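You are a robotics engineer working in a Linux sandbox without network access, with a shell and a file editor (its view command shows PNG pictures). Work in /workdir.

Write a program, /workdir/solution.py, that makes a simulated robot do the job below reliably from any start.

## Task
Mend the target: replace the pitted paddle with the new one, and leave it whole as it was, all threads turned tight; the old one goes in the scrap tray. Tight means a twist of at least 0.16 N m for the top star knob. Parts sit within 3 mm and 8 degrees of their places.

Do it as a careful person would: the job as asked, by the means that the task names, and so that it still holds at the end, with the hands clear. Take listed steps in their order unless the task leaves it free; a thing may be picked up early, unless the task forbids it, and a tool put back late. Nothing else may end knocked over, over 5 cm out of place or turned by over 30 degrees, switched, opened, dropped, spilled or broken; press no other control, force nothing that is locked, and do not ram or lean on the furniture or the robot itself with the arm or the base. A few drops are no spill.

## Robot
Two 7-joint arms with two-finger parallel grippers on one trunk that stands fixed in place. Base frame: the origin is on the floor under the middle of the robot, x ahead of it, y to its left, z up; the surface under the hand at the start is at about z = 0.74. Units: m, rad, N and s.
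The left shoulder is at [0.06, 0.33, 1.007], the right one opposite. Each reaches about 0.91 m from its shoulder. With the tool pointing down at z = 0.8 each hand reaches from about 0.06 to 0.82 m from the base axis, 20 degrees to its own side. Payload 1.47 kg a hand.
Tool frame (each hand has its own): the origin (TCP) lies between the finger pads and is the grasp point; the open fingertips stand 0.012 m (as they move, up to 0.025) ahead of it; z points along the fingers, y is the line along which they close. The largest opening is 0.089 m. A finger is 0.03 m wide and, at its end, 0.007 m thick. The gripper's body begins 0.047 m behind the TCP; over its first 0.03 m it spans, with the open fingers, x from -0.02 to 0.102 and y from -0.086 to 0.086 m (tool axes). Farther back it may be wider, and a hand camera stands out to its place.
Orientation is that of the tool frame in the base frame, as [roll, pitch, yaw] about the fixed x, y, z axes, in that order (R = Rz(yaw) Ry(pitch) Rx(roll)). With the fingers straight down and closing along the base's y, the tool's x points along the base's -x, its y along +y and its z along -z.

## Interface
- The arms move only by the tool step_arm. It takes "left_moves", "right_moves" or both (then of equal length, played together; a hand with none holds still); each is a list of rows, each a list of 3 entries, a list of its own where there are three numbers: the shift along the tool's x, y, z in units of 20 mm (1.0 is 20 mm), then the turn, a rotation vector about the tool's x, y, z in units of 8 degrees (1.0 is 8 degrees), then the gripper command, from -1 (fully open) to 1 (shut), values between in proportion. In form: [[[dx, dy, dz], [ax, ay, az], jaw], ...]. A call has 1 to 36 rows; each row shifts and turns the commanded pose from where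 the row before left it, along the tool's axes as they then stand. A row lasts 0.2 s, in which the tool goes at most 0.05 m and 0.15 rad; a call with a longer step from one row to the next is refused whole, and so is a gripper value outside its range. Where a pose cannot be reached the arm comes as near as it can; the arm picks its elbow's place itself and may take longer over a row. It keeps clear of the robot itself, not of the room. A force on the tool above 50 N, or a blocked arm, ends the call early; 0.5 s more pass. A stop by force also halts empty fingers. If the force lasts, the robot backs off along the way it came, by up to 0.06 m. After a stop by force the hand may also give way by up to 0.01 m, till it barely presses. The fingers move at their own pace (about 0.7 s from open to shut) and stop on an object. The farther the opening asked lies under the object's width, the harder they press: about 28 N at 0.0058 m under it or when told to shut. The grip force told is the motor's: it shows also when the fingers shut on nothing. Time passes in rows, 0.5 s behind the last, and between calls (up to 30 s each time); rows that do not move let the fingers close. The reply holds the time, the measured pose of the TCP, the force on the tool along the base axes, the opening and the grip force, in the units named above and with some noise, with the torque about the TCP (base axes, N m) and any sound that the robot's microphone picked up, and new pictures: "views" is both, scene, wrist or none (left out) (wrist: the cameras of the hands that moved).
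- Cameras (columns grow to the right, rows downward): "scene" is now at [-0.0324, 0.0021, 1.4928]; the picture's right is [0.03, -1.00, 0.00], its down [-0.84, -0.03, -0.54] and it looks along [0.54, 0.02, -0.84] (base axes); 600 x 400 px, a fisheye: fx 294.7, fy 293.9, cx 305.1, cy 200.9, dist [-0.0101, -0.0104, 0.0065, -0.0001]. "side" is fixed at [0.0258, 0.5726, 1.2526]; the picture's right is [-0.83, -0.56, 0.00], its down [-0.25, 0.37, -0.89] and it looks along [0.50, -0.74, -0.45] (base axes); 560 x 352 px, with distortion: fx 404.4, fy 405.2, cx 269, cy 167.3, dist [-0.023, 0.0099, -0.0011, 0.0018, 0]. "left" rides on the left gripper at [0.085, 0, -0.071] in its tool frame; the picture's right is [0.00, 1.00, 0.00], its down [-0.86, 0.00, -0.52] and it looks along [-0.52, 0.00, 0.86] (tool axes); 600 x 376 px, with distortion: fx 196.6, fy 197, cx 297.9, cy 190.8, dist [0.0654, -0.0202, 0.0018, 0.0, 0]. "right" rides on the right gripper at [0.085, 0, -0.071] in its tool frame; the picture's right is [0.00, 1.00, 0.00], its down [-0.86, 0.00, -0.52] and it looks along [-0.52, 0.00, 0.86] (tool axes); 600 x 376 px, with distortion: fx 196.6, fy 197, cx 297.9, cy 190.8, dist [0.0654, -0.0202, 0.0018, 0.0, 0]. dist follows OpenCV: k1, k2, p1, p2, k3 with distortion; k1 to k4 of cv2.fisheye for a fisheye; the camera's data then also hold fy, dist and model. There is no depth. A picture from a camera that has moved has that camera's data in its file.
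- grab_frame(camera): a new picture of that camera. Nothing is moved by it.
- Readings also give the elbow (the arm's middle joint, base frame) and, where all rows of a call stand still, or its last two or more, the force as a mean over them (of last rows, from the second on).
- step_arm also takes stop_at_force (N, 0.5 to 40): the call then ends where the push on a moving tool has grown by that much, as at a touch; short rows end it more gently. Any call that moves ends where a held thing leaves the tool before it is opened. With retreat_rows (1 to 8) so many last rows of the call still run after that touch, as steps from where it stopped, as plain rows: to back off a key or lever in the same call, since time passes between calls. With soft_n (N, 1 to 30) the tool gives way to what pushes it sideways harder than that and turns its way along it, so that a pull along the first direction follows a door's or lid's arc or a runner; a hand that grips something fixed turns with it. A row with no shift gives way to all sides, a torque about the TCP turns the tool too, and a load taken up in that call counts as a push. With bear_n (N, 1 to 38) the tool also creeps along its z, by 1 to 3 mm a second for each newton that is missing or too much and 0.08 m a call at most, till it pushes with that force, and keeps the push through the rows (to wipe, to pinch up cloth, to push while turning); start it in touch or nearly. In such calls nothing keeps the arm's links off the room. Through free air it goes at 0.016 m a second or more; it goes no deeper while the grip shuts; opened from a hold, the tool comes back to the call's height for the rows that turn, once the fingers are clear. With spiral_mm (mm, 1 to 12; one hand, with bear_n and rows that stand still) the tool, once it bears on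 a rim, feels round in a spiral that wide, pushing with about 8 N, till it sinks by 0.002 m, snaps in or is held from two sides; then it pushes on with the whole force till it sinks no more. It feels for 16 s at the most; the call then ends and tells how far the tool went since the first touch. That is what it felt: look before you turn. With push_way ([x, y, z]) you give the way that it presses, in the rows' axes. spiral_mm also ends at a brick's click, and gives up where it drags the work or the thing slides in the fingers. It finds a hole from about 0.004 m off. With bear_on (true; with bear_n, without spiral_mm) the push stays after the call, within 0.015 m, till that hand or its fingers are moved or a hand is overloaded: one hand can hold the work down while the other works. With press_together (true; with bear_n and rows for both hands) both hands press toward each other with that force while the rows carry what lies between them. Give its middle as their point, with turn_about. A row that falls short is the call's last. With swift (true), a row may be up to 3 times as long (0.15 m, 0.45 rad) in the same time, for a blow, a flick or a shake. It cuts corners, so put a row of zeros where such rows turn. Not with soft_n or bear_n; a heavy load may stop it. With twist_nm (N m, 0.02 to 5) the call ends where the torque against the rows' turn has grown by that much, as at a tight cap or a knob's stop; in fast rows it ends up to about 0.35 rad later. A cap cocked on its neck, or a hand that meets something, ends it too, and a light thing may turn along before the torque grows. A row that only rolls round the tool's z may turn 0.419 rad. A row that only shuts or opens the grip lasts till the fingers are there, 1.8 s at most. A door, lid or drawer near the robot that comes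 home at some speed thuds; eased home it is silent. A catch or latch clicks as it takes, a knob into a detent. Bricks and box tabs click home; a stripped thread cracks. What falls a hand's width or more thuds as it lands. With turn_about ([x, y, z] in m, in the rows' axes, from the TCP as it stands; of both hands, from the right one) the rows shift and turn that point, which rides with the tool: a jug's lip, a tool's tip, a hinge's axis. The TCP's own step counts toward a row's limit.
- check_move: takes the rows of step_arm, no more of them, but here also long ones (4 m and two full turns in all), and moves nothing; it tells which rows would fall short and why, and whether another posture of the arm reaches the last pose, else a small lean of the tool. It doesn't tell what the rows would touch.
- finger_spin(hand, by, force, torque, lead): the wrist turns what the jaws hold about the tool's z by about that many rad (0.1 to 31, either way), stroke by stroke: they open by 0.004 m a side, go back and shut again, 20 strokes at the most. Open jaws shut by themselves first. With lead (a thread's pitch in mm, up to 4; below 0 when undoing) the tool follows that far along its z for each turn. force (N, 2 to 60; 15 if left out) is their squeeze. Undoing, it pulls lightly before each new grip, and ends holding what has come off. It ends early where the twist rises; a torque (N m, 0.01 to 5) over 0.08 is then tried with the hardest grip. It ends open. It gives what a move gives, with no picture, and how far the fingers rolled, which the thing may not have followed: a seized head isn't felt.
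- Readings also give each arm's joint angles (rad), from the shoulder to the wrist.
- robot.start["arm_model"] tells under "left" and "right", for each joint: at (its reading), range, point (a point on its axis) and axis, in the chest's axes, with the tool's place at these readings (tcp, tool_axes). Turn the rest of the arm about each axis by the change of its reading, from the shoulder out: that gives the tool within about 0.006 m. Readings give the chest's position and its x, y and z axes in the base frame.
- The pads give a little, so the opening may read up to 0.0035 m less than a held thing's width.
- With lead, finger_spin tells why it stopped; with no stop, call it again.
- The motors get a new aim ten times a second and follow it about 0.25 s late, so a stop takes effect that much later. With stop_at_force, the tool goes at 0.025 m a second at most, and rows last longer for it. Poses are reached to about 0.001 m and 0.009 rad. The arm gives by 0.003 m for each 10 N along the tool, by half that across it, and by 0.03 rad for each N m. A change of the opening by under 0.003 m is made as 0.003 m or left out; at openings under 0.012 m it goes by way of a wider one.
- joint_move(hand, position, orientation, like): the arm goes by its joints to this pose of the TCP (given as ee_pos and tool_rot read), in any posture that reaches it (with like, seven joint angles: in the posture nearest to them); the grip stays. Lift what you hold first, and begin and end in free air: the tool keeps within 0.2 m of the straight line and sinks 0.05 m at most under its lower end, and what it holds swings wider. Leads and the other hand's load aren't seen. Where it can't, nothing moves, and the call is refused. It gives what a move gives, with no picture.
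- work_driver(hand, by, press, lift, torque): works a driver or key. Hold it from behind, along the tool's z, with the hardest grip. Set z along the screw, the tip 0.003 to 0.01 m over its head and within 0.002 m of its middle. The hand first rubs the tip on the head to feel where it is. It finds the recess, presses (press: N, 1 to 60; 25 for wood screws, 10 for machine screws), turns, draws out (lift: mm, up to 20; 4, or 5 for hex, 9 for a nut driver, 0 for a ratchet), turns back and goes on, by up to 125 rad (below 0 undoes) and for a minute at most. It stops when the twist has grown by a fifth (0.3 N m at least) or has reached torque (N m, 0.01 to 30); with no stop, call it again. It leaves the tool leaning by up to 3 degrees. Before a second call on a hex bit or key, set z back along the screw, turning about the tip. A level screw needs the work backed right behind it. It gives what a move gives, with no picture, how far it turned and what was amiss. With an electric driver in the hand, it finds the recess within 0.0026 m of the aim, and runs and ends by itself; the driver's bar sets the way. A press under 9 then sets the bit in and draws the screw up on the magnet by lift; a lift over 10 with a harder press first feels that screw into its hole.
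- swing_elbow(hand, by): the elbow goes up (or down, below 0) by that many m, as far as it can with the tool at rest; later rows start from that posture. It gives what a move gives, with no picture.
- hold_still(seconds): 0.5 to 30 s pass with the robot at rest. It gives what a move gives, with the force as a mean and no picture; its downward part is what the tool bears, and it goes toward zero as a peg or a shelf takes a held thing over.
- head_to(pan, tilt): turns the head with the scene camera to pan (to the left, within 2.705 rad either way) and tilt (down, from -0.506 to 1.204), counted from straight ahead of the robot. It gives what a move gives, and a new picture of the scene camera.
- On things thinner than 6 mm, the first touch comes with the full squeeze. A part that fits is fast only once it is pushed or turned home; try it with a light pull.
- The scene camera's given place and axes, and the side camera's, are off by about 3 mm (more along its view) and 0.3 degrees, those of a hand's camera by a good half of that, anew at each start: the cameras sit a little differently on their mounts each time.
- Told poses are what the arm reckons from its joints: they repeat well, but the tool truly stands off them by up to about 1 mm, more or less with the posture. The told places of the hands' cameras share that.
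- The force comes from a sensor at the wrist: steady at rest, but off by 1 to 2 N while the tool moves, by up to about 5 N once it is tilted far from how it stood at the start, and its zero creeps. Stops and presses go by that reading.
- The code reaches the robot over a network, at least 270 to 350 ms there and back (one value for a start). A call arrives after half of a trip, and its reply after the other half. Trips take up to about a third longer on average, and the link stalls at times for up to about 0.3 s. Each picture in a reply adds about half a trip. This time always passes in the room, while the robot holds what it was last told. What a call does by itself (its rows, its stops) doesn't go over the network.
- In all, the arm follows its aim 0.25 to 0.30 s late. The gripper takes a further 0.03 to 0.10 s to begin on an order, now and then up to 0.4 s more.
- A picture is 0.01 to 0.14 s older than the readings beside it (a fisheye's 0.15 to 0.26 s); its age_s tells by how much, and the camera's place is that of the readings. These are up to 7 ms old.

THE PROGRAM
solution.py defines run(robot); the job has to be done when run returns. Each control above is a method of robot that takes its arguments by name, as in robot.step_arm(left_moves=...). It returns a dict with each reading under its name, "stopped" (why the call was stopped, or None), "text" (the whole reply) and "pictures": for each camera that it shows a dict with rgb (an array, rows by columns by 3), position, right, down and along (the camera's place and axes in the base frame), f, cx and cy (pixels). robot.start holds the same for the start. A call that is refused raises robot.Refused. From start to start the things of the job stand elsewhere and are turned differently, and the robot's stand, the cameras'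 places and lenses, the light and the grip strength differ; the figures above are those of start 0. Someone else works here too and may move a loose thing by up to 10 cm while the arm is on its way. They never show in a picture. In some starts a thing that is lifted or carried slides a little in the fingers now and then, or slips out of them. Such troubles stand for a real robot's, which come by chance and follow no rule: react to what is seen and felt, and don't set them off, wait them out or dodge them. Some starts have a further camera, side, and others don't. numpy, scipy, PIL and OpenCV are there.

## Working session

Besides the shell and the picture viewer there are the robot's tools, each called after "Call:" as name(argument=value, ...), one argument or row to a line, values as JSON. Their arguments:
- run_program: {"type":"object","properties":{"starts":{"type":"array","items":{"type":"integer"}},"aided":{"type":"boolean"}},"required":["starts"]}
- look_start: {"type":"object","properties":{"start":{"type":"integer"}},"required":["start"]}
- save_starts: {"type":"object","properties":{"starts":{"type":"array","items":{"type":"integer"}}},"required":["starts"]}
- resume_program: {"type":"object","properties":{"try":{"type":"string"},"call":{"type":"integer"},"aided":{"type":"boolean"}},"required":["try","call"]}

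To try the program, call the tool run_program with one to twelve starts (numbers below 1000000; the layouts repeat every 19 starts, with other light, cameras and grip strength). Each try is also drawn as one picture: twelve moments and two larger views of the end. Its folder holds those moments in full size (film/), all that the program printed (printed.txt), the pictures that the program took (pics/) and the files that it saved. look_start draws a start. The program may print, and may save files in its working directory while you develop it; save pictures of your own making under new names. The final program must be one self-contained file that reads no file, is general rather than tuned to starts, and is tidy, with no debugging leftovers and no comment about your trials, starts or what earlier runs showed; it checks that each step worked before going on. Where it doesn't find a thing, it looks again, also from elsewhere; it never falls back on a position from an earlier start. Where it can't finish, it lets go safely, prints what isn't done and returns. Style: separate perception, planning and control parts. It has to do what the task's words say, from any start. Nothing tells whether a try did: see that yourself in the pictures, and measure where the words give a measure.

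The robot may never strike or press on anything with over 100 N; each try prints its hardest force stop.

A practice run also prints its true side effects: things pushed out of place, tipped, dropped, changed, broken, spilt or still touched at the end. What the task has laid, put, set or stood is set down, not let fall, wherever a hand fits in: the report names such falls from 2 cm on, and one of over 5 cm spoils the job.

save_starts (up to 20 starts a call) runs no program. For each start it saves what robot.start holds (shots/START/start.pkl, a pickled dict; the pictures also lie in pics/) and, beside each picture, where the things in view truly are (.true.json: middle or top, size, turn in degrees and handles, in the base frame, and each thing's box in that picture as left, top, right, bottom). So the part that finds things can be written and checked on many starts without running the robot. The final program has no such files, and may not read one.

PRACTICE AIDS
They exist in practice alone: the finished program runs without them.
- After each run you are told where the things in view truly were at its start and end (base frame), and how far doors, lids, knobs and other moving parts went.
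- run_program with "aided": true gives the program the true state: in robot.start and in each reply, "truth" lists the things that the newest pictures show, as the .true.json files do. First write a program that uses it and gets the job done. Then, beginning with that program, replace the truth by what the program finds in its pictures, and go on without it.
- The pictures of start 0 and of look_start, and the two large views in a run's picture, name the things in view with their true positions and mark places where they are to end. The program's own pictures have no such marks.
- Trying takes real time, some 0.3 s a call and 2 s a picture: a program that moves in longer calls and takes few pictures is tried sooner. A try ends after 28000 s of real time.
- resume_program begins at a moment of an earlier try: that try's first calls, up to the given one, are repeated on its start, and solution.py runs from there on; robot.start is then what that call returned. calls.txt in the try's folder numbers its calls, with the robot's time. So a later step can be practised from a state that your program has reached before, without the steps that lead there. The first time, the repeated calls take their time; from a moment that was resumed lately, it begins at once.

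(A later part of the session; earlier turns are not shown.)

View /workdir/runs/045_start230/film.png

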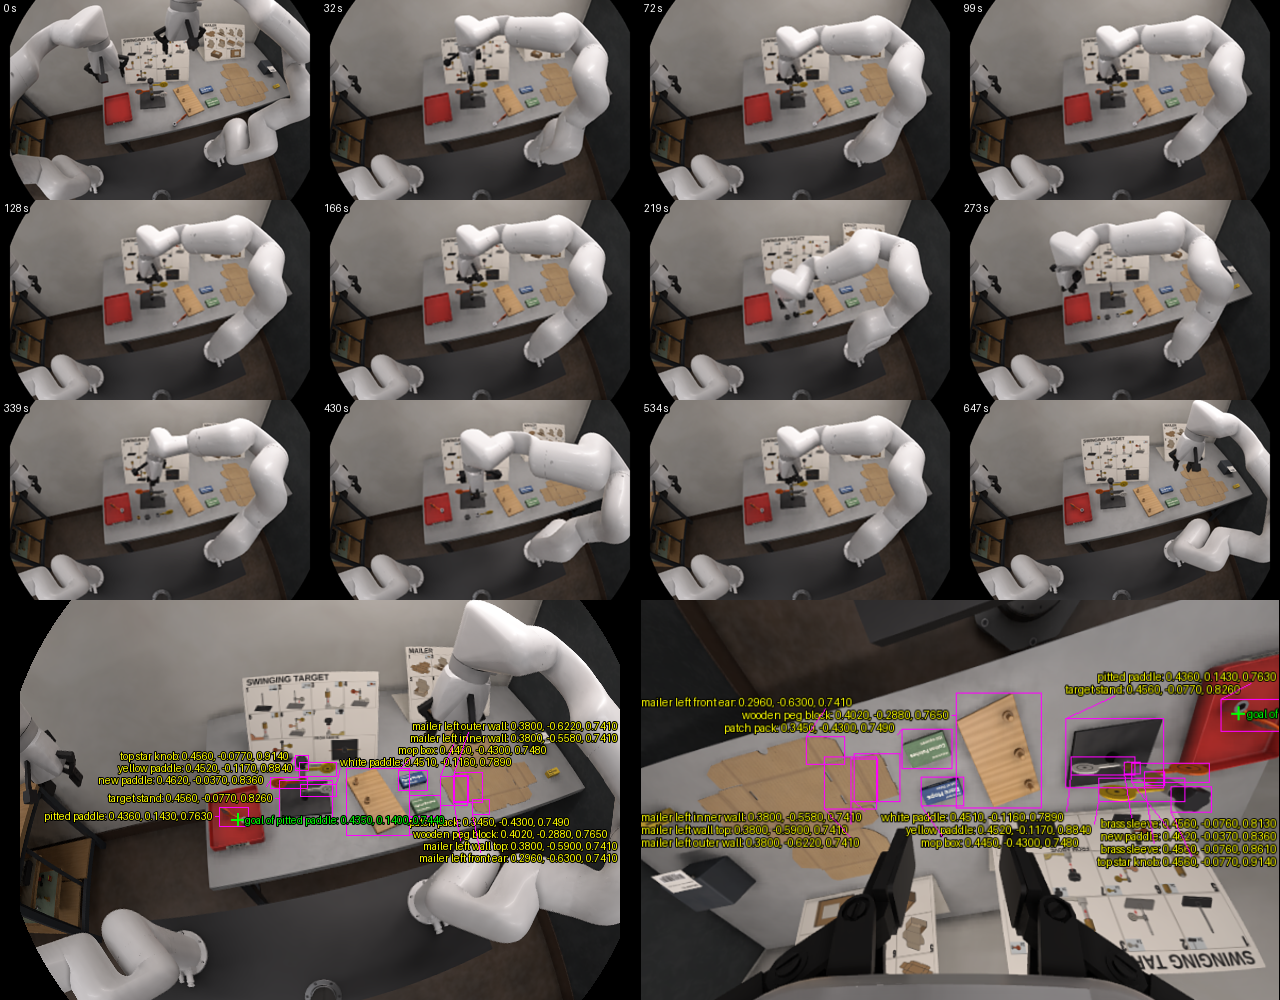

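Call:
run_program(
  starts=[242,243,244,245,246,247,248],
)

```text
start 242: the program ran to its end; ended at 684 s after 281 calls; force stops 0; side effects: none; picture: runs/046_start242/film.png
truly, at the start (base frame, m): target stand middle [0.475, -0.221, 0.826], turned -96.0 degrees; white paddle middle [0.471, -0.261, 0.789], turned -96.0 degrees; brass sleeve middle [0.475, -0.221, 0.813], turned -96.0 degrees; new paddle middle [0.315, -0.508, 0.746], turned -159.0 degrees; brass sleeve middle [0.475, -0.22, 0.861], turned -96.0 degrees; yellow paddle middle [0.471, -0.261, 0.884], turned -96.0 degrees; top star knob middle [0.475, -0.221, 0.914], turned -96.0 degrees; pitted paddle middle [0.479, -0.181, 0.837], turned 84.0 degrees; scrap tray top [0.385, -0.01, 0.744], turned -90.0 degrees; scrap tray middle [0.385, -0.01, 0.755], turned -90.0 degrees; wooden peg block middle [0.398, -0.424, 0.765], turned -92.0 degrees; target leaflet middle [0.753, -0.223, 0.873], turned -85.0 degrees
truly, at the end (base frame, m): target stand middle [0.475, -0.221, 0.826], turned -96.0 degrees; white paddle middle [0.471, -0.261, 0.789], turned -96.0 degrees; brass sleeve middle [0.475, -0.221, 0.813], turned -96.0 degrees; new paddle middle [0.479, -0.181, 0.836], turned 84.0 degrees; brass sleeve middle [0.475, -0.221, 0.861], turned 34.0 degrees; yellow paddle middle [0.47, -0.261, 0.884], turned -97.0 degrees; top star knob middle [0.475, -0.221, 0.914], turned 99.0 degrees; pitted paddle middle [0.388, -0.009, 0.763], turned 44.0 degrees; scrap tray top [0.385, -0.01, 0.744], turned -90.0 degrees; wooden peg block middle [0.398, -0.424, 0.765], turned -92.0 degrees; patch pack middle [0.296, -0.584, 0.749], turned -86.0 degrees; mop box middle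 [0.395, -0.58, 0.748], turned -86.0 degrees
truly, parts that move: mailer left inner wall turns from 90 (shut) to 0 (open) degrees: 0 at the start, 0 to 0 on the way, 0 at the end; mailer left wall top turns from 90 (shut) to 0 (open) degrees: 0 at the start, 0 to 0 on the way, 0 at the end; mailer left outer wall turns from 90 (shut) to 0 (open) degrees: -0 at the start, -0 to -0 on the way, -0 at the end; mailer left back ear turns from 90 (shut) to 0 (open) degrees: 0 at the start, 0 to 0 on the way, 0 at the end; mailer left lid wing turns from 90 (shut) to 0 (open) degrees: 0 at the start, 0 to 0 on the way, 0 at the end
Trying to screw the knob on tight: the fingers did not get hold of the knob

start 243: the program ran to its end; ended at 649 s after 252 calls; force stops 0; side effects: none; picture: runs/046_start243/film.png
truly, at the start (base frame, m): target stand middle [0.581, -0.155, 0.826], turned -96.0 degrees; white paddle middle [0.577, -0.195, 0.789], turned -96.0 degrees; brass sleeve middle [0.581, -0.155, 0.813], turned -96.0 degrees; new paddle middle [0.524, -0.026, 0.759], turned -9.0 degrees; brass sleeve middle [0.581, -0.154, 0.861], turned -96.0 degrees; yellow paddle middle [0.577, -0.195, 0.884], turned -96.0 degrees; top star knob middle [0.581, -0.155, 0.914], turned -96.0 degrees; pitted paddle middle [0.586, -0.114, 0.837], turned 84.0 degrees; scrap tray top [0.535, 0.09, 0.744], turned -90.0 degrees; scrap tray middle [0.535, 0.09, 0.755], turned -90.0 degrees
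truly, at the end (base frame, m): target stand middle [0.581, -0.155, 0.826], turned -96.0 degrees; white paddle middle [0.577, -0.195, 0.789], turned -97.0 degrees; brass sleeve middle [0.581, -0.154, 0.813], turned -98.0 degrees; new paddle middle [0.587, -0.115, 0.836], turned 82.0 degrees; brass sleeve middle [0.582, -0.154, 0.861], turned 113.0 degrees; yellow paddle middle [0.577, -0.195, 0.884], turned -96.0 degrees; top star knob middle [0.581, -0.155, 0.914], turned -97.0 degrees; pitted paddle middle [0.535, 0.09, 0.763], turned 42.0 degrees; scrap tray top [0.535, 0.09, 0.744], turned -90.0 degrees; patch pack middle [0.445, -0.48, 0.749], turned -86.0 degrees; wooden peg block middle [0.54, -0.32, 0.765], turned -90.0 degrees; mop box middle [0.545, -0.48, 0.748], turned -86.0 degrees
truly, parts that move: mailer left inner wall turns from 90 (shut) to 0 (open) degrees: 0 at the start, 0 to 0 on the way, 0 at the end; mailer left wall top turns from 90 (shut) to 0 (open) degrees: 0 at the start, 0 to 0 on the way, 0 at the end; mailer left back ear turns from 90 (shut) to 0 (open) degrees: 0 at the start, 0 to 0 on the way, 0 at the end; mailer left outer wall turns from 90 (shut) to 0 (open) degrees: -0 at the start, -0 to -0 on the way, -0 at the end

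start 244: the program ran to its end; ended at 594 s after 261 calls; force stops 0; side effects: none; picture: runs/046_start244/film.png
truly, at the start (base frame, m): target stand middle [0.559, -0.15, 0.826], turned -98.0 degrees; white paddle middle [0.554, -0.19, 0.789], turned -98.0 degrees; brass sleeve middle [0.559, -0.15, 0.813], turned -98.0 degrees; new paddle middle [0.405, -0.349, 0.755], turned 104.0 degrees; brass sleeve middle [0.559, -0.149, 0.861], turned -98.0 degrees; yellow paddle middle [0.554, -0.19, 0.884], turned -98.0 degrees; top star knob middle [0.559, -0.15, 0.914], turned -98.0 degrees; pitted paddle middle [0.565, -0.11, 0.836], turned 82.0 degrees; scrap tray top [0.435, 0.09, 0.744], turned -90.0 degrees; wooden peg block middle [0.399, -0.32, 0.765], turned -84.0 degrees; scrap tray middle [0.435, 0.09, 0.755], turned -90.0 degrees; patch pack middle [0.345, -0.48, 0.749], turned -86.0 degrees; mop box middle [0.445, -0.48, 0.748], turned -86.0 degrees
truly, at the end (base frame, m): target stand middle [0.559, -0.15, 0.826], turned -98.0 degrees; white paddle middle [0.554, -0.189, 0.789], turned -98.0 degrees; brass sleeve middle [0.559, -0.149, 0.813], turned -98.0 degrees; new paddle middle [0.565, -0.11, 0.836], turned 82.0 degrees; brass sleeve middle [0.559, -0.15, 0.861], turned 10.0 degrees; yellow paddle middle [0.554, -0.19, 0.884], turned -97.0 degrees; top star knob middle [0.559, -0.15, 0.914], turned -118.0 degrees; pitted paddle middle [0.436, 0.088, 0.763], turned 48.0 degrees; scrap tray top [0.435, 0.09, 0.744], turned -90.0 degrees; wooden peg block middle [0.399, -0.32, 0.765], turned -83.0 degrees; patch pack middle [0.345, -0.48, 0.749], turned -86.0 degrees; mop box middle [0.445, -0.48, 0.748], turned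 -86.0 degrees; mailer left inner wall middle [0.38, -0.608, 0.741], turned to 0.0 degrees (shut 90.0, open 0.0)
truly, parts that move: mailer left inner wall turns from 90 (shut) to 0 (open) degrees: 0 at the start, 0 to 0 on the way, 0 at the end; mailer left wall top turns from 90 (shut) to 0 (open) degrees: 0 at the start, 0 to 0 on the way, 0 at the end; mailer left lid wing turns from 90 (shut) to 0 (open) degrees: 0 at the start, 0 to 0 on the way, 0 at the end; mailer left outer wall turns from 90 (shut) to 0 (open) degrees: -0 at the start, -0 to -0 on the way, -0 at the end; mailer left back ear turns from 90 (shut) to 0 (open) degrees: 0 at the start, 0 to 0 on the way, 0 at the end
Trying to take off the sleeve: the upper sleeve is caught or has slipped

start 245: the program ran to its end; ended at 584 s after 234 calls; force stops 0; side effects: none; picture: runs/046_start245/film.png
truly, at the start (base frame, m): target stand middle [0.47, -0.083, 0.826], turned -70.0 degrees; white paddle middle [0.484, -0.121, 0.789], turned -70.0 degrees; brass sleeve middle [0.47, -0.083, 0.813], turned -70.0 degrees; new paddle middle [0.332, -0.106, 0.759], turned 151.0 degrees; brass sleeve middle [0.47, -0.082, 0.861], turned -70.0 degrees; yellow paddle middle [0.484, -0.12, 0.884], turned -70.0 degrees; top star knob middle [0.47, -0.083, 0.914], turned -70.0 degrees; pitted paddle middle [0.457, -0.044, 0.837], turned 110.0 degrees; scrap tray top [0.385, 0.14, 0.744], turned -90.0 degrees; scrap tray middle [0.385, 0.14, 0.755], turned -90.0 degrees; wooden peg block middle [0.39, -0.27, 0.765], turned -90.0 degrees
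truly, at the end (base frame, m): target stand middle [0.471, -0.083, 0.826], turned -70.0 degrees; white paddle middle [0.484, -0.12, 0.789], turned -70.0 degrees; brass sleeve middle [0.471, -0.082, 0.813], turned -70.0 degrees; new paddle middle [0.457, -0.044, 0.836], turned 110.0 degrees; brass sleeve middle [0.471, -0.082, 0.861], turned -7.0 degrees; yellow paddle middle [0.485, -0.12, 0.884], turned -70.0 degrees; top star knob middle [0.471, -0.083, 0.914], turned -95.0 degrees; pitted paddle middle [0.386, 0.143, 0.763], turned 55.0 degrees; scrap tray top [0.385, 0.14, 0.744], turned -90.0 degrees; patch pack middle [0.295, -0.43, 0.749], turned -86.0 degrees; mop box middle [0.395, -0.43, 0.748], turned -86.0 degrees; wooden peg block middle [0.39, -0.27, 0.765], turned -90.0 degrees; mailer left inner wall middle [0.33, -0.558, 0.741], turned to 0.0 degrees (shut 90.0, open 0.0); mailer left wall top middle [0.33, -0.59, 0.741], turned to 0.0 degrees (shut 90.0, open 0.0); mailer left outer wall middle [0.33, -0.622, 0.741], turned to -0.0 degrees (shut 90.0, open 0.0)
truly, parts that move: mailer left inner wall turns from 90 (shut) to 0 (open) degrees: 0 at the start, 0 to 0 on the way, 0 at the end; mailer left wall top turns from 90 (shut) to 0 (open) degrees: 0 at the start, 0 to 0 on the way, 0 at the end; mailer left outer wall turns from 90 (shut) to 0 (open) degrees: -0 at the start, -0 to -0 on the way, -0 at the end; mailer left lid wing turns from 90 (shut) to 0 (open) degrees: 0 at the start, 0 to 0 on the way, 0 at the end; mailer left back ear turns from 90 (shut) to 0 (open) degrees: 0 at the start, 0 to 0 on the way, 0 at the end

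start 246: the program ran to its end; ended at 610 s after 237 calls; force stops 0; side effects: none; picture: runs/046_start246/film.png
truly, at the start (base frame, m): target stand middle [0.392, -0.096, 0.826], turned -113.0 degrees; white paddle middle [0.377, -0.133, 0.789], turned -113.0 degrees; brass sleeve middle [0.392, -0.096, 0.813], turned -113.0 degrees; new paddle middle [0.51, -0.321, 0.773], turned -43.0 degrees; brass sleeve middle [0.393, -0.096, 0.861], turned -113.0 degrees; yellow paddle middle [0.377, -0.133, 0.884], turned -113.0 degrees; top star knob middle [0.392, -0.096, 0.914], turned -113.0 degrees; pitted paddle middle [0.408, -0.059, 0.836], turned 67.0 degrees; scrap tray top [0.435, 0.14, 0.744], turned -90.0 degrees; scrap tray middle [0.435, 0.14, 0.755], turned -90.0 degrees
truly, at the end (base frame, m): target stand middle [0.392, -0.096, 0.826], turned -113.0 degrees; white paddle middle [0.377, -0.133, 0.789], turned -113.0 degrees; brass sleeve middle [0.393, -0.096, 0.813], turned -113.0 degrees; new paddle middle [0.409, -0.059, 0.836], turned 66.0 degrees; brass sleeve middle [0.393, -0.096, 0.861], turned 49.0 degrees; yellow paddle middle [0.377, -0.133, 0.884], turned -113.0 degrees; top star knob middle [0.392, -0.096, 0.914], turned -60.0 degrees; pitted paddle middle [0.435, 0.138, 0.763], turned 51.0 degrees; scrap tray top [0.435, 0.14, 0.744], turned -90.0 degrees; patch pack middle [0.345, -0.43, 0.749], turned -86.0 degrees; mop box middle [0.445, -0.43, 0.748], turned -86.0 degrees; wooden peg block middle [0.488, -0.303, 0.765], turned -86.0 degrees; mailer left inner wall middle [0.38, -0.558, 0.741], turned to 0.0 degrees (shut 90.0, open 0.0); mailer left wall top middle [0.38, -0.59, 0.741], turned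 to 0.0 degrees (shut 90.0, open 0.0); mailer left outer wall middle [0.38, -0.622, 0.741], turned to -0.0 degrees (shut 90.0, open 0.0); mailer left front ear middle [0.296, -0.63, 0.741], turned to -0.0 degrees (shut 90.0, open 0.0)
truly, parts that move: mailer left inner wall turns from 90 (shut) to 0 (open) degrees: 0 at the start, 0 to 0 on the way, 0 at the end; mailer left wall top turns from 90 (shut) to 0 (open) degrees: 0 at the start, 0 to 0 on the way, 0 at the end; mailer left outer wall turns from 90 (shut) to 0 (open) degrees: -0 at the start, -0 to -0 on the way, -0 at the end; mailer left front ear turns from 90 (shut) to 0 (open) degrees: -0 at the start, -0 to -0 on the way, -0 at the end; mailer left lid wing turns from 90 (shut) to 0 (open) degrees: 0 at the start, 0 to 0 on the way, 0 at the end; mailer left back ear turns from 90 (shut) to 0 (open) degrees: 0 at the start, 0 to 0 on the way, 0 at the end

start 247: the program ran to its end; ended at 654 s after 258 calls; force stops 0; side effects: none; picture: runs/046_start247/film.png
truly, at the start (base frame, m): target stand middle [0.546, -0.087, 0.826], turned -110.0 degrees; white paddle middle [0.532, -0.125, 0.789], turned -110.0 degrees; brass sleeve middle [0.546, -0.087, 0.813], turned -110.0 degrees; new paddle middle [0.398, -0.357, 0.746], turned 168.0 degrees; brass sleeve middle [0.546, -0.086, 0.861], turned -110.0 degrees; yellow paddle middle [0.532, -0.125, 0.884], turned -110.0 degrees; top star knob middle [0.546, -0.087, 0.914], turned -110.0 degrees; pitted paddle middle [0.56, -0.049, 0.837], turned 70.0 degrees; scrap tray top [0.485, 0.14, 0.744], turned -90.0 degrees; wooden peg block middle [0.442, -0.272, 0.765], turned -97.0 degrees; scrap tray middle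 [0.485, 0.14, 0.755], turned -90.0 degrees; patch pack middle [0.395, -0.43, 0.749], turned -86.0 degrees; mop box middle [0.495, -0.43, 0.748], turned -86.0 degrees; target leaflet middle [0.77, -0.142, 0.873], turned -90.0 degrees
truly, at the end (base frame, m): target stand middle [0.546, -0.087, 0.826], turned -110.0 degrees; white paddle middle [0.532, -0.124, 0.789], turned -110.0 degrees; brass sleeve middle [0.546, -0.087, 0.813], turned -110.0 degrees; new paddle middle [0.56, -0.049, 0.836], turned 70.0 degrees; brass sleeve middle [0.546, -0.087, 0.861], turned 2.0 degrees; yellow paddle middle [0.531, -0.124, 0.884], turned -111.0 degrees; top star knob middle [0.546, -0.087, 0.914], turned -87.0 degrees; pitted paddle middle [0.488, 0.139, 0.763], turned 48.0 degrees; scrap tray top [0.485, 0.14, 0.744], turned -90.0 degrees; patch pack middle [0.395, -0.43, 0.749], turned -86.0 degrees; wooden peg block middle [0.442, -0.272, 0.765], turned -97.0 degrees; mop box middle [0.495, -0.43, 0.748], turned -86.0 degrees; mailer left inner wall middle [0.43, -0.558, 0.741], turned to 0.0 degrees (shut 90.0, open 0.0); mailer left wall top middle [0.43, -0.59, 0.741], turned to 0.0 degrees (shut 90.0, open 0.0); mailer left front ear middle [0.346, -0.63, 0.741], turned to -0.0 degrees (shut 90.0, open 0.0)
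truly, parts that move: mailer left inner wall turns from 90 (shut) to 0 (open) degrees: 0 at the start, 0 to 0 on the way, 0 at the end; mailer left wall top turns from 90 (shut) to 0 (open) degrees: 0 at the start, 0 to 0 on the way, 0 at the end; mailer left front ear turns from 90 (shut) to 0 (open) degrees: -0 at the start, -0 to -0 on the way, -0 at the end; mailer left back ear turns from 90 (shut) to 0 (open) degrees: 0 at the start, 0 to 0 on the way, 0 at the end; mailer left lid wing turns from 90 (shut) to 0 (open) degrees: 0 at the start, 0 to 0 on the way, 0 at the end; mailer left outer wall turns from 90 (shut) to 0 (open) degrees: -0 at the start, -0 to -0 on the way, -0 at the end

start 248: the program ran to its end; ended at 674 s after 273 calls; force stops 0; side effects: none; picture: runs/046_start248/film.png
truly, at the start (base frame, m): target stand middle [0.392, -0.056, 0.826], turned -19.0 degrees; white paddle middle [0.43, -0.069, 0.789], turned -19.0 degrees; brass sleeve middle [0.392, -0.056, 0.813], turned -19.0 degrees; new paddle middle [0.284, -0.213, 0.756], turned -28.0 degrees; brass sleeve middle [0.392, -0.056, 0.861], turned -19.0 degrees; yellow paddle middle [0.43, -0.069, 0.884], turned -19.0 degrees; top star knob middle [0.392, -0.056, 0.914], turned -19.0 degrees; pitted paddle middle [0.354, -0.043, 0.837], turned 161.0 degrees; scrap tray top [0.385, 0.19, 0.744], turned -90.0 degrees; wooden peg block middle [0.383, -0.225, 0.765], turned -94.0 degrees; mop box middle [0.395, -0.38, 0.748], turned -86.0 degrees; patch pack middle [0.295, -0.38, 0.749], turned -86.0 degrees; scrap tray middle [0.385, 0.19, 0.755], turned -90.0 degrees
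truly, at the end (base frame, m): target stand middle [0.392, -0.056, 0.826], turned -19.0 degrees; white paddle middle [0.43, -0.069, 0.789], turned -19.0 degrees; brass sleeve middle [0.392, -0.056, 0.813], turned -19.0 degrees; new paddle middle [0.354, -0.042, 0.836], turned 160.0 degrees; brass sleeve middle [0.392, -0.055, 0.861], turned 92.0 degrees; yellow paddle middle [0.431, -0.068, 0.884], turned -18.0 degrees; top star knob middle [0.392, -0.056, 0.914], turned -74.0 degrees; pitted paddle middle [0.385, 0.192, 0.763], turned 58.0 degrees; scrap tray top [0.385, 0.19, 0.744], turned -90.0 degrees; patch pack middle [0.295, -0.38, 0.749], turned -86.0 degrees; mop box middle [0.395, -0.38, 0.748], turned -86.0 degrees; wooden peg block middle [0.383, -0.225, 0.765], turned -94.0 degrees; mailer left inner wall middle [0.33, -0.508, 0.741], turned to 0.0 degrees (shut 90.0, open 0.0); mailer left wall top middle [0.33, -0.54, 0.741], turned to 0.0 degrees (shut 90.0, open 0.0); mailer left outer wall middle [0.33, -0.572, 0.741], turned to -0.0 degrees (shut 90.0, open 0.0); mailer left front ear middle [0.246, -0.58, 0.741], turned to -0.0 degrees (shut 90.0, open 0.0)
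truly, parts that move: mailer left inner wall turns from 90 (shut) to 0 (open) degrees: 0 at the start, 0 to 0 on the way, 0 at the end; mailer left wall top turns from 90 (shut) to 0 (open) degrees: 0 at the start, 0 to 0 on the way, 0 at the end; mailer left outer wall turns from 90 (shut) to 0 (open) degrees: -0 at the start, -0 to -0 on the way, -0 at the end; mailer left front ear turns from 90 (shut) to 0 (open) degrees: -0 at the start, -0 to -0 on the way, -0 at the end; mailer left lid wing turns from 90 (shut) to 0 (open) degrees: 0 at the start, 0 to 0 on the way, 0 at the end; mailer left back ear turns from 90 (shut) to 0 (open) degrees: 0 at the start, 0 to 0 on the way, 0 at the end
Trying to put on the new paddle: the right arm did not get where it was sent
Trying to put on the new paddle: the right arm did not get where it was sent
```

```bash
cd /workdir; ls runs/046_start242; for s in 242 244 248; do echo == $s; cat runs/046_start$s/printed.txt; done; tail -45 runs/046_start242/calls.txt | cut -c1-260
```

```text
calls.txt
film
film.png
pics
printed.txt
solution.py
== 242
Trying to screw the knob on tight: the fingers did not get hold of the knob
== 244
Trying to take off the sleeve: the upper sleeve is caught or has slipped
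== 248
Trying to put on the new paddle: the right arm did not get where it was sent
Trying to put on the new paddle: the right arm did not get where it was sent
237 531.2 s step_arm
238 532.7 s step_arm
239 534.3 s step_arm
240 536.5 s step_arm
241 540.4 s step_arm
242 540.7 s grab_frame
243 542.4 s step_arm
244 543.7 s step_arm
245 545.2 s step_arm
246 553.7 s step_arm
247 558.5 s step_arm
248 564.1 s step_arm
249 569.9 s step_arm
250 576.1 s step_arm
251 581.4 s step_arm
252 588.3 s step_arm
253 593.2 s step_arm
254 599.3 s step_arm
255 604.0 s step_arm
256 610.0 s step_arm
257 615.0 s step_arm
258 620.6 s step_arm
259 626.0 s step_arm
260 634.0 s step_arm
261 638.9 s step_arm
262 641.4 s step_arm
263 644.4 s step_arm
264 647.0 s step_arm
265 648.3 s step_arm
266 649.9 s step_arm
267 651.5 s step_arm
268 653.2 s step_arm
269 654.8 s step_arm
270 656.5 s step_arm
271 657.7 s step_arm
272 659.4 s step_arm
273 661.4 s step_arm
274 661.7 s grab_frame
275 665.0 s step_arm
276 665.3 s grab_frame
277 668.9 s step_arm
278 669.2 s grab_frame
279 672.8 s step_arm
280 673.1 s grab_frame
281 683.5 s step_arm
```

```bash
cd /workdir; grep -n "def \|^class " solution.py | sed -n 1,260p
```

```text
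24:def shift(x=0.0, y=0.0, z=0.0):
30:def turn(axis, degrees=1.0):
36:def twist(values):
41:def untwist(pose):
45:def inv(pose):
49:def carry(pose, points):
53:def unit(vectors):
57:def wrap(degrees):
61:def heading(pose):
66:def tilt(pose):
71:def level(x, y, z, yaw=0.0):
75:def spun(pose, degrees):
80:def gap(a, b):
86:def blend(a, b, share):
92:class Prism:
97:    def __init__(self, polygon, low, high, tint, place=np.eye(4)):
116:    def skin(self, spacing):
118:        def run(start, end):
127:def box(xs, ys, zs, tint, place=np.eye(4)):
132:def cylinder(radius, low, high, tint, place=np.eye(4)):
137:class Shape:
140:    def __init__(self, prisms):
149:    def cast(self, eye, rays):
159:    def distance(self, points):
163:    def outline(self, eye, spacing):
188:class Body:
191:    def __init__(self, shape, pose):
195:    def place(self):
199:    def middle(self):
203:    def peak(self):
207:    def distance(self, points):
231:def both(size):
235:def tube(radius, half, tint):
240:class Kind:
246:    def __init__(self, prisms, mark, rests, period=360, half=0.0, girth=0.0, reversible=False):
252:def paddle_kind(tint):
260:def sleeve_kind():
266:def knob_kind():
274:def stand_kind():
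280:def block_kind():
287:def tray_kind():
309:def is_paddle(name):
313:def tip_reach(width):
319:def hand_shape(width):
331:def hand_skin(width):
345:def ramp(values, zero, one):
349:def sample(image, pixels):
358:def without_cast(rgb):
369:def first_hit(bodies, eye, points):
385:def camera_pose(picture):
392:class View:
395:    def __init__(self, picture, mount, hand):
407:    def eye(self):
410:    def stretch(self, r):
415:    def project(self, points):
426:    def inside(self, pixels, margin=2):
430:    def table_brightness(self):
438:    def likeness(self, tint):
444:    def classify(self, tint):
459:    def clear_of(self, bodies):
485:def contrast(tint, background, squareness):
490:class Edges:
493:    def __init__(self, view, body, others, span):
516:    def search(self):
534:    def trust(self):
538:    def weight(self):
542:    def slopes(self, frame):
548:class Guess(Body):
551:    def __init__(self, shape, pose, spread, axes=np.eye(4)):
558:    def move(self, step):
563:def fit(views, guesses, others=(), spans=(6, 4, 3, 2, 1.5, 1.5), mount=None):
587:def agreement(views, body, others=()):
595:def colour_match(views, body, mark, others):
614:class Plan:
617:    def __init__(self, views, known, area=WORK_AREA, cell=0.003):
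623:    def at(self, height):
626:    def layers(self, tint, heights):
640:    def depth(self, region):
646:    def footprint(self, bodies):
654:    def cells(self, points):
658:    def search(self, marks, rests, period, count, odds=1.0):
688:    def probes(mark, rest):
705:class Clutter(Plan):
710:    def __init__(self, views, known, middle):
721:    def distance(self, points):
725:class Backdrop:
730:    def __init__(self, plan, covered):
734:    def height(self, points):
737:    def distance(self, points):
750:class Scene:
753:    def __init__(self):
758:    def pose(self, name):
761:    def besides(self, *names):
764:    def seat(self, name):
767:    def post(self, height):
771:    def on_axis(self, pose):
774:    def on_table(self, points):
778:    def paddles(self):
782:    def riders(self, stand):
789:    def put(self, name, pose):
801:    def around(self, name, pose):
807:    def refine(self, name, pose, views, reach=1.0):
826:    def support(self, name, pose, views, expected):
842:    def furniture(self):
845:    def height(self, points):
849:    def settled(self, name, pose):
855:    def confirm(self, name, views):
866:    def on_post(self, name, views):
874:    def has_left(self, name, view):
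879:    def candidates(self, name, views, area=WORK_AREA):
893:    def choose(self, name, poses, views):
905:    def best_of(self, name, poses, views):
908:    def lookalikes(self, name, pose):
922:    def update_block(self, place, views):
928:    def riders_seen(self, stand, views):
935:    def find_stand(self, views):
944:    def calibrate(self, views):
958:    def grip_on(self, name, view, tool, grip):
974:    def map_table(self, views):
985:    def mark_clutter(self, view, held):
1006:def pointing_down(place, yaw):
1010:def bearing(place):
1015:def tool_yaw(tool):
1019:def wrist_yaw(tool):
1025:def within_reach(place):
1031:def overhead(tool):
1036:def reaches(tool):
1046:def clearance(tool, opening, obstacles, table=True):
1054:def shuts_freely(tool, grasp, obstacles):
1059:def clutter_under(scene, tool, opening):
1070:class Grasp:
1075:    def __init__(self, local, girth, opening, depth, cost, makeshift=False):
1079:    def fits(self, width):
1084:    def likeness(self, other):
1090:def grasp_family(frame, half, girth, turns, offsets):
1098:def lowest_tips(kind, pose, lean):
1104:def righting_grasps(kind, pose):
1118:def makeshift_grasps(name, pose):
1136:def grasps_for(name, pose, on_post):
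1151:def grip_frame(scene, name):
1161:def choose_grasp(scene, name, yaw, clutter, failed):
1175:def cheapest(scene, name, grasps, yaw, unmodelled, failed):
1193:def pinch_pose(scene, name, pose):
1200:def elbow_room(scene, name):
1205:def extent(name):
1210:def needs_righting(name, grip):
1215:def off_upright(kind, pose):
1219:def resting(name, grip):
1234:def choose_spot(scene, name, grip, opening, yaw):
1262:def has_room(scene, name, tool, opening):
1267:def short_carry(scene, name, tool, opening):
1279:def spot_is_free(scene, name, pose):
1283:def spot_in_tray(scene, name, grip):
1294:class Setback(Exception):
1301:class Arm:
1308:    def __init__(self, robot, side):
1314:    def read(self, reply):
1324:    def place(self):
1328:    def body(self):
1332:    def yaw(self):
1338:    def contorted(self):
1342:    def follow(self, poses, openings=None, **options):
1369:    def line(self, start, end, stride=STRIDE):
1374:    def run(self, poses, openings=None):
1384:    def move(self, target, stride=STRIDE):
1387:    def travel(self, target, opening=None):
1400:    def feel(self, target, force, stride=0.005):
1404:    def rise(self, height, forces):
1409:    def trimmed(self, target):
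1413:    def grip(self, opening):
1417:    def pinches(self):
1421:    def seek_hole(self, force, millimetres):
1426:    def arc(start, degrees, step, lead=0.0):
1431:    def reposture(self, target, like):
1438:    def picture(self):
1463:class Job:
1464:    def __init__(self, robot):
1472:    def steps(self):
1485:    def do(self):
1494:    def attempt(self, title, step):
1507:    def recover(self):
1528:    def unwind(self):
1535:    def abandon(self):
1539:    def withdraw(self):
1546:    def view(self):
1552:    def view_from(self, place, yaw):
1559:    def survey(self, ahead=0.0):
1563:    def circle_stand(self):
1568:    def look_near(self, name, middle, turned):
1577:    def locate(self, name):
1585:    def likely_places(self, name, ahead):
1595:    def watch(self):
1603:    def confirm(self, name, views):
1608:    def check_grip(self, view):
1623:    def prepare(self):
1644:    def planned_grasp(self, name, clutter=()):
1651:    def go_above(self, tool, opening=None):
1656:    def close_on(self, name):
1682:    def reach_for(self, tool):
1690:    def hover(self, tool, distance):
1699:    def lift(self):
1714:    def grip_deeper(self):
1723:    def pick(self, name):
1732:    def let_go(self):
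1737:    def leave(self, name, pose):
1748:    def set_down(self, pose):
1752:    def lower(self, pose):
1762:    def park(self):
1777:    def take_off(self, name):
1782:    def in_tray(self, name):
1786:    def scrap(self, name):
1799:    def pass_to_left(self):
1819:    def take_from_left(self):
1834:    def empty_left(self):
1850:    def send_left_home(self):
1859:    def bring_over_post(self, name):
1881:    def slide_on(self, seat, slack):
1901:    def put_on(self, name):
1912:    def askew(self, name):
1915:    def true_up(self, name):
1934:    def regrip_knob(self, yaw):
1946:    def ease_axis(self):
1951:    def comes_off(self):
1961:    def unscrew(self):
1983:    def start_knob(self):
1995:    def screw_on(self):
2011:    def tighten(self):
2026:    def inspect_tray(self):
2034:    def inspect_paddles(self):
2042:    def inspect_target(self):
2053:def run(robot):
```

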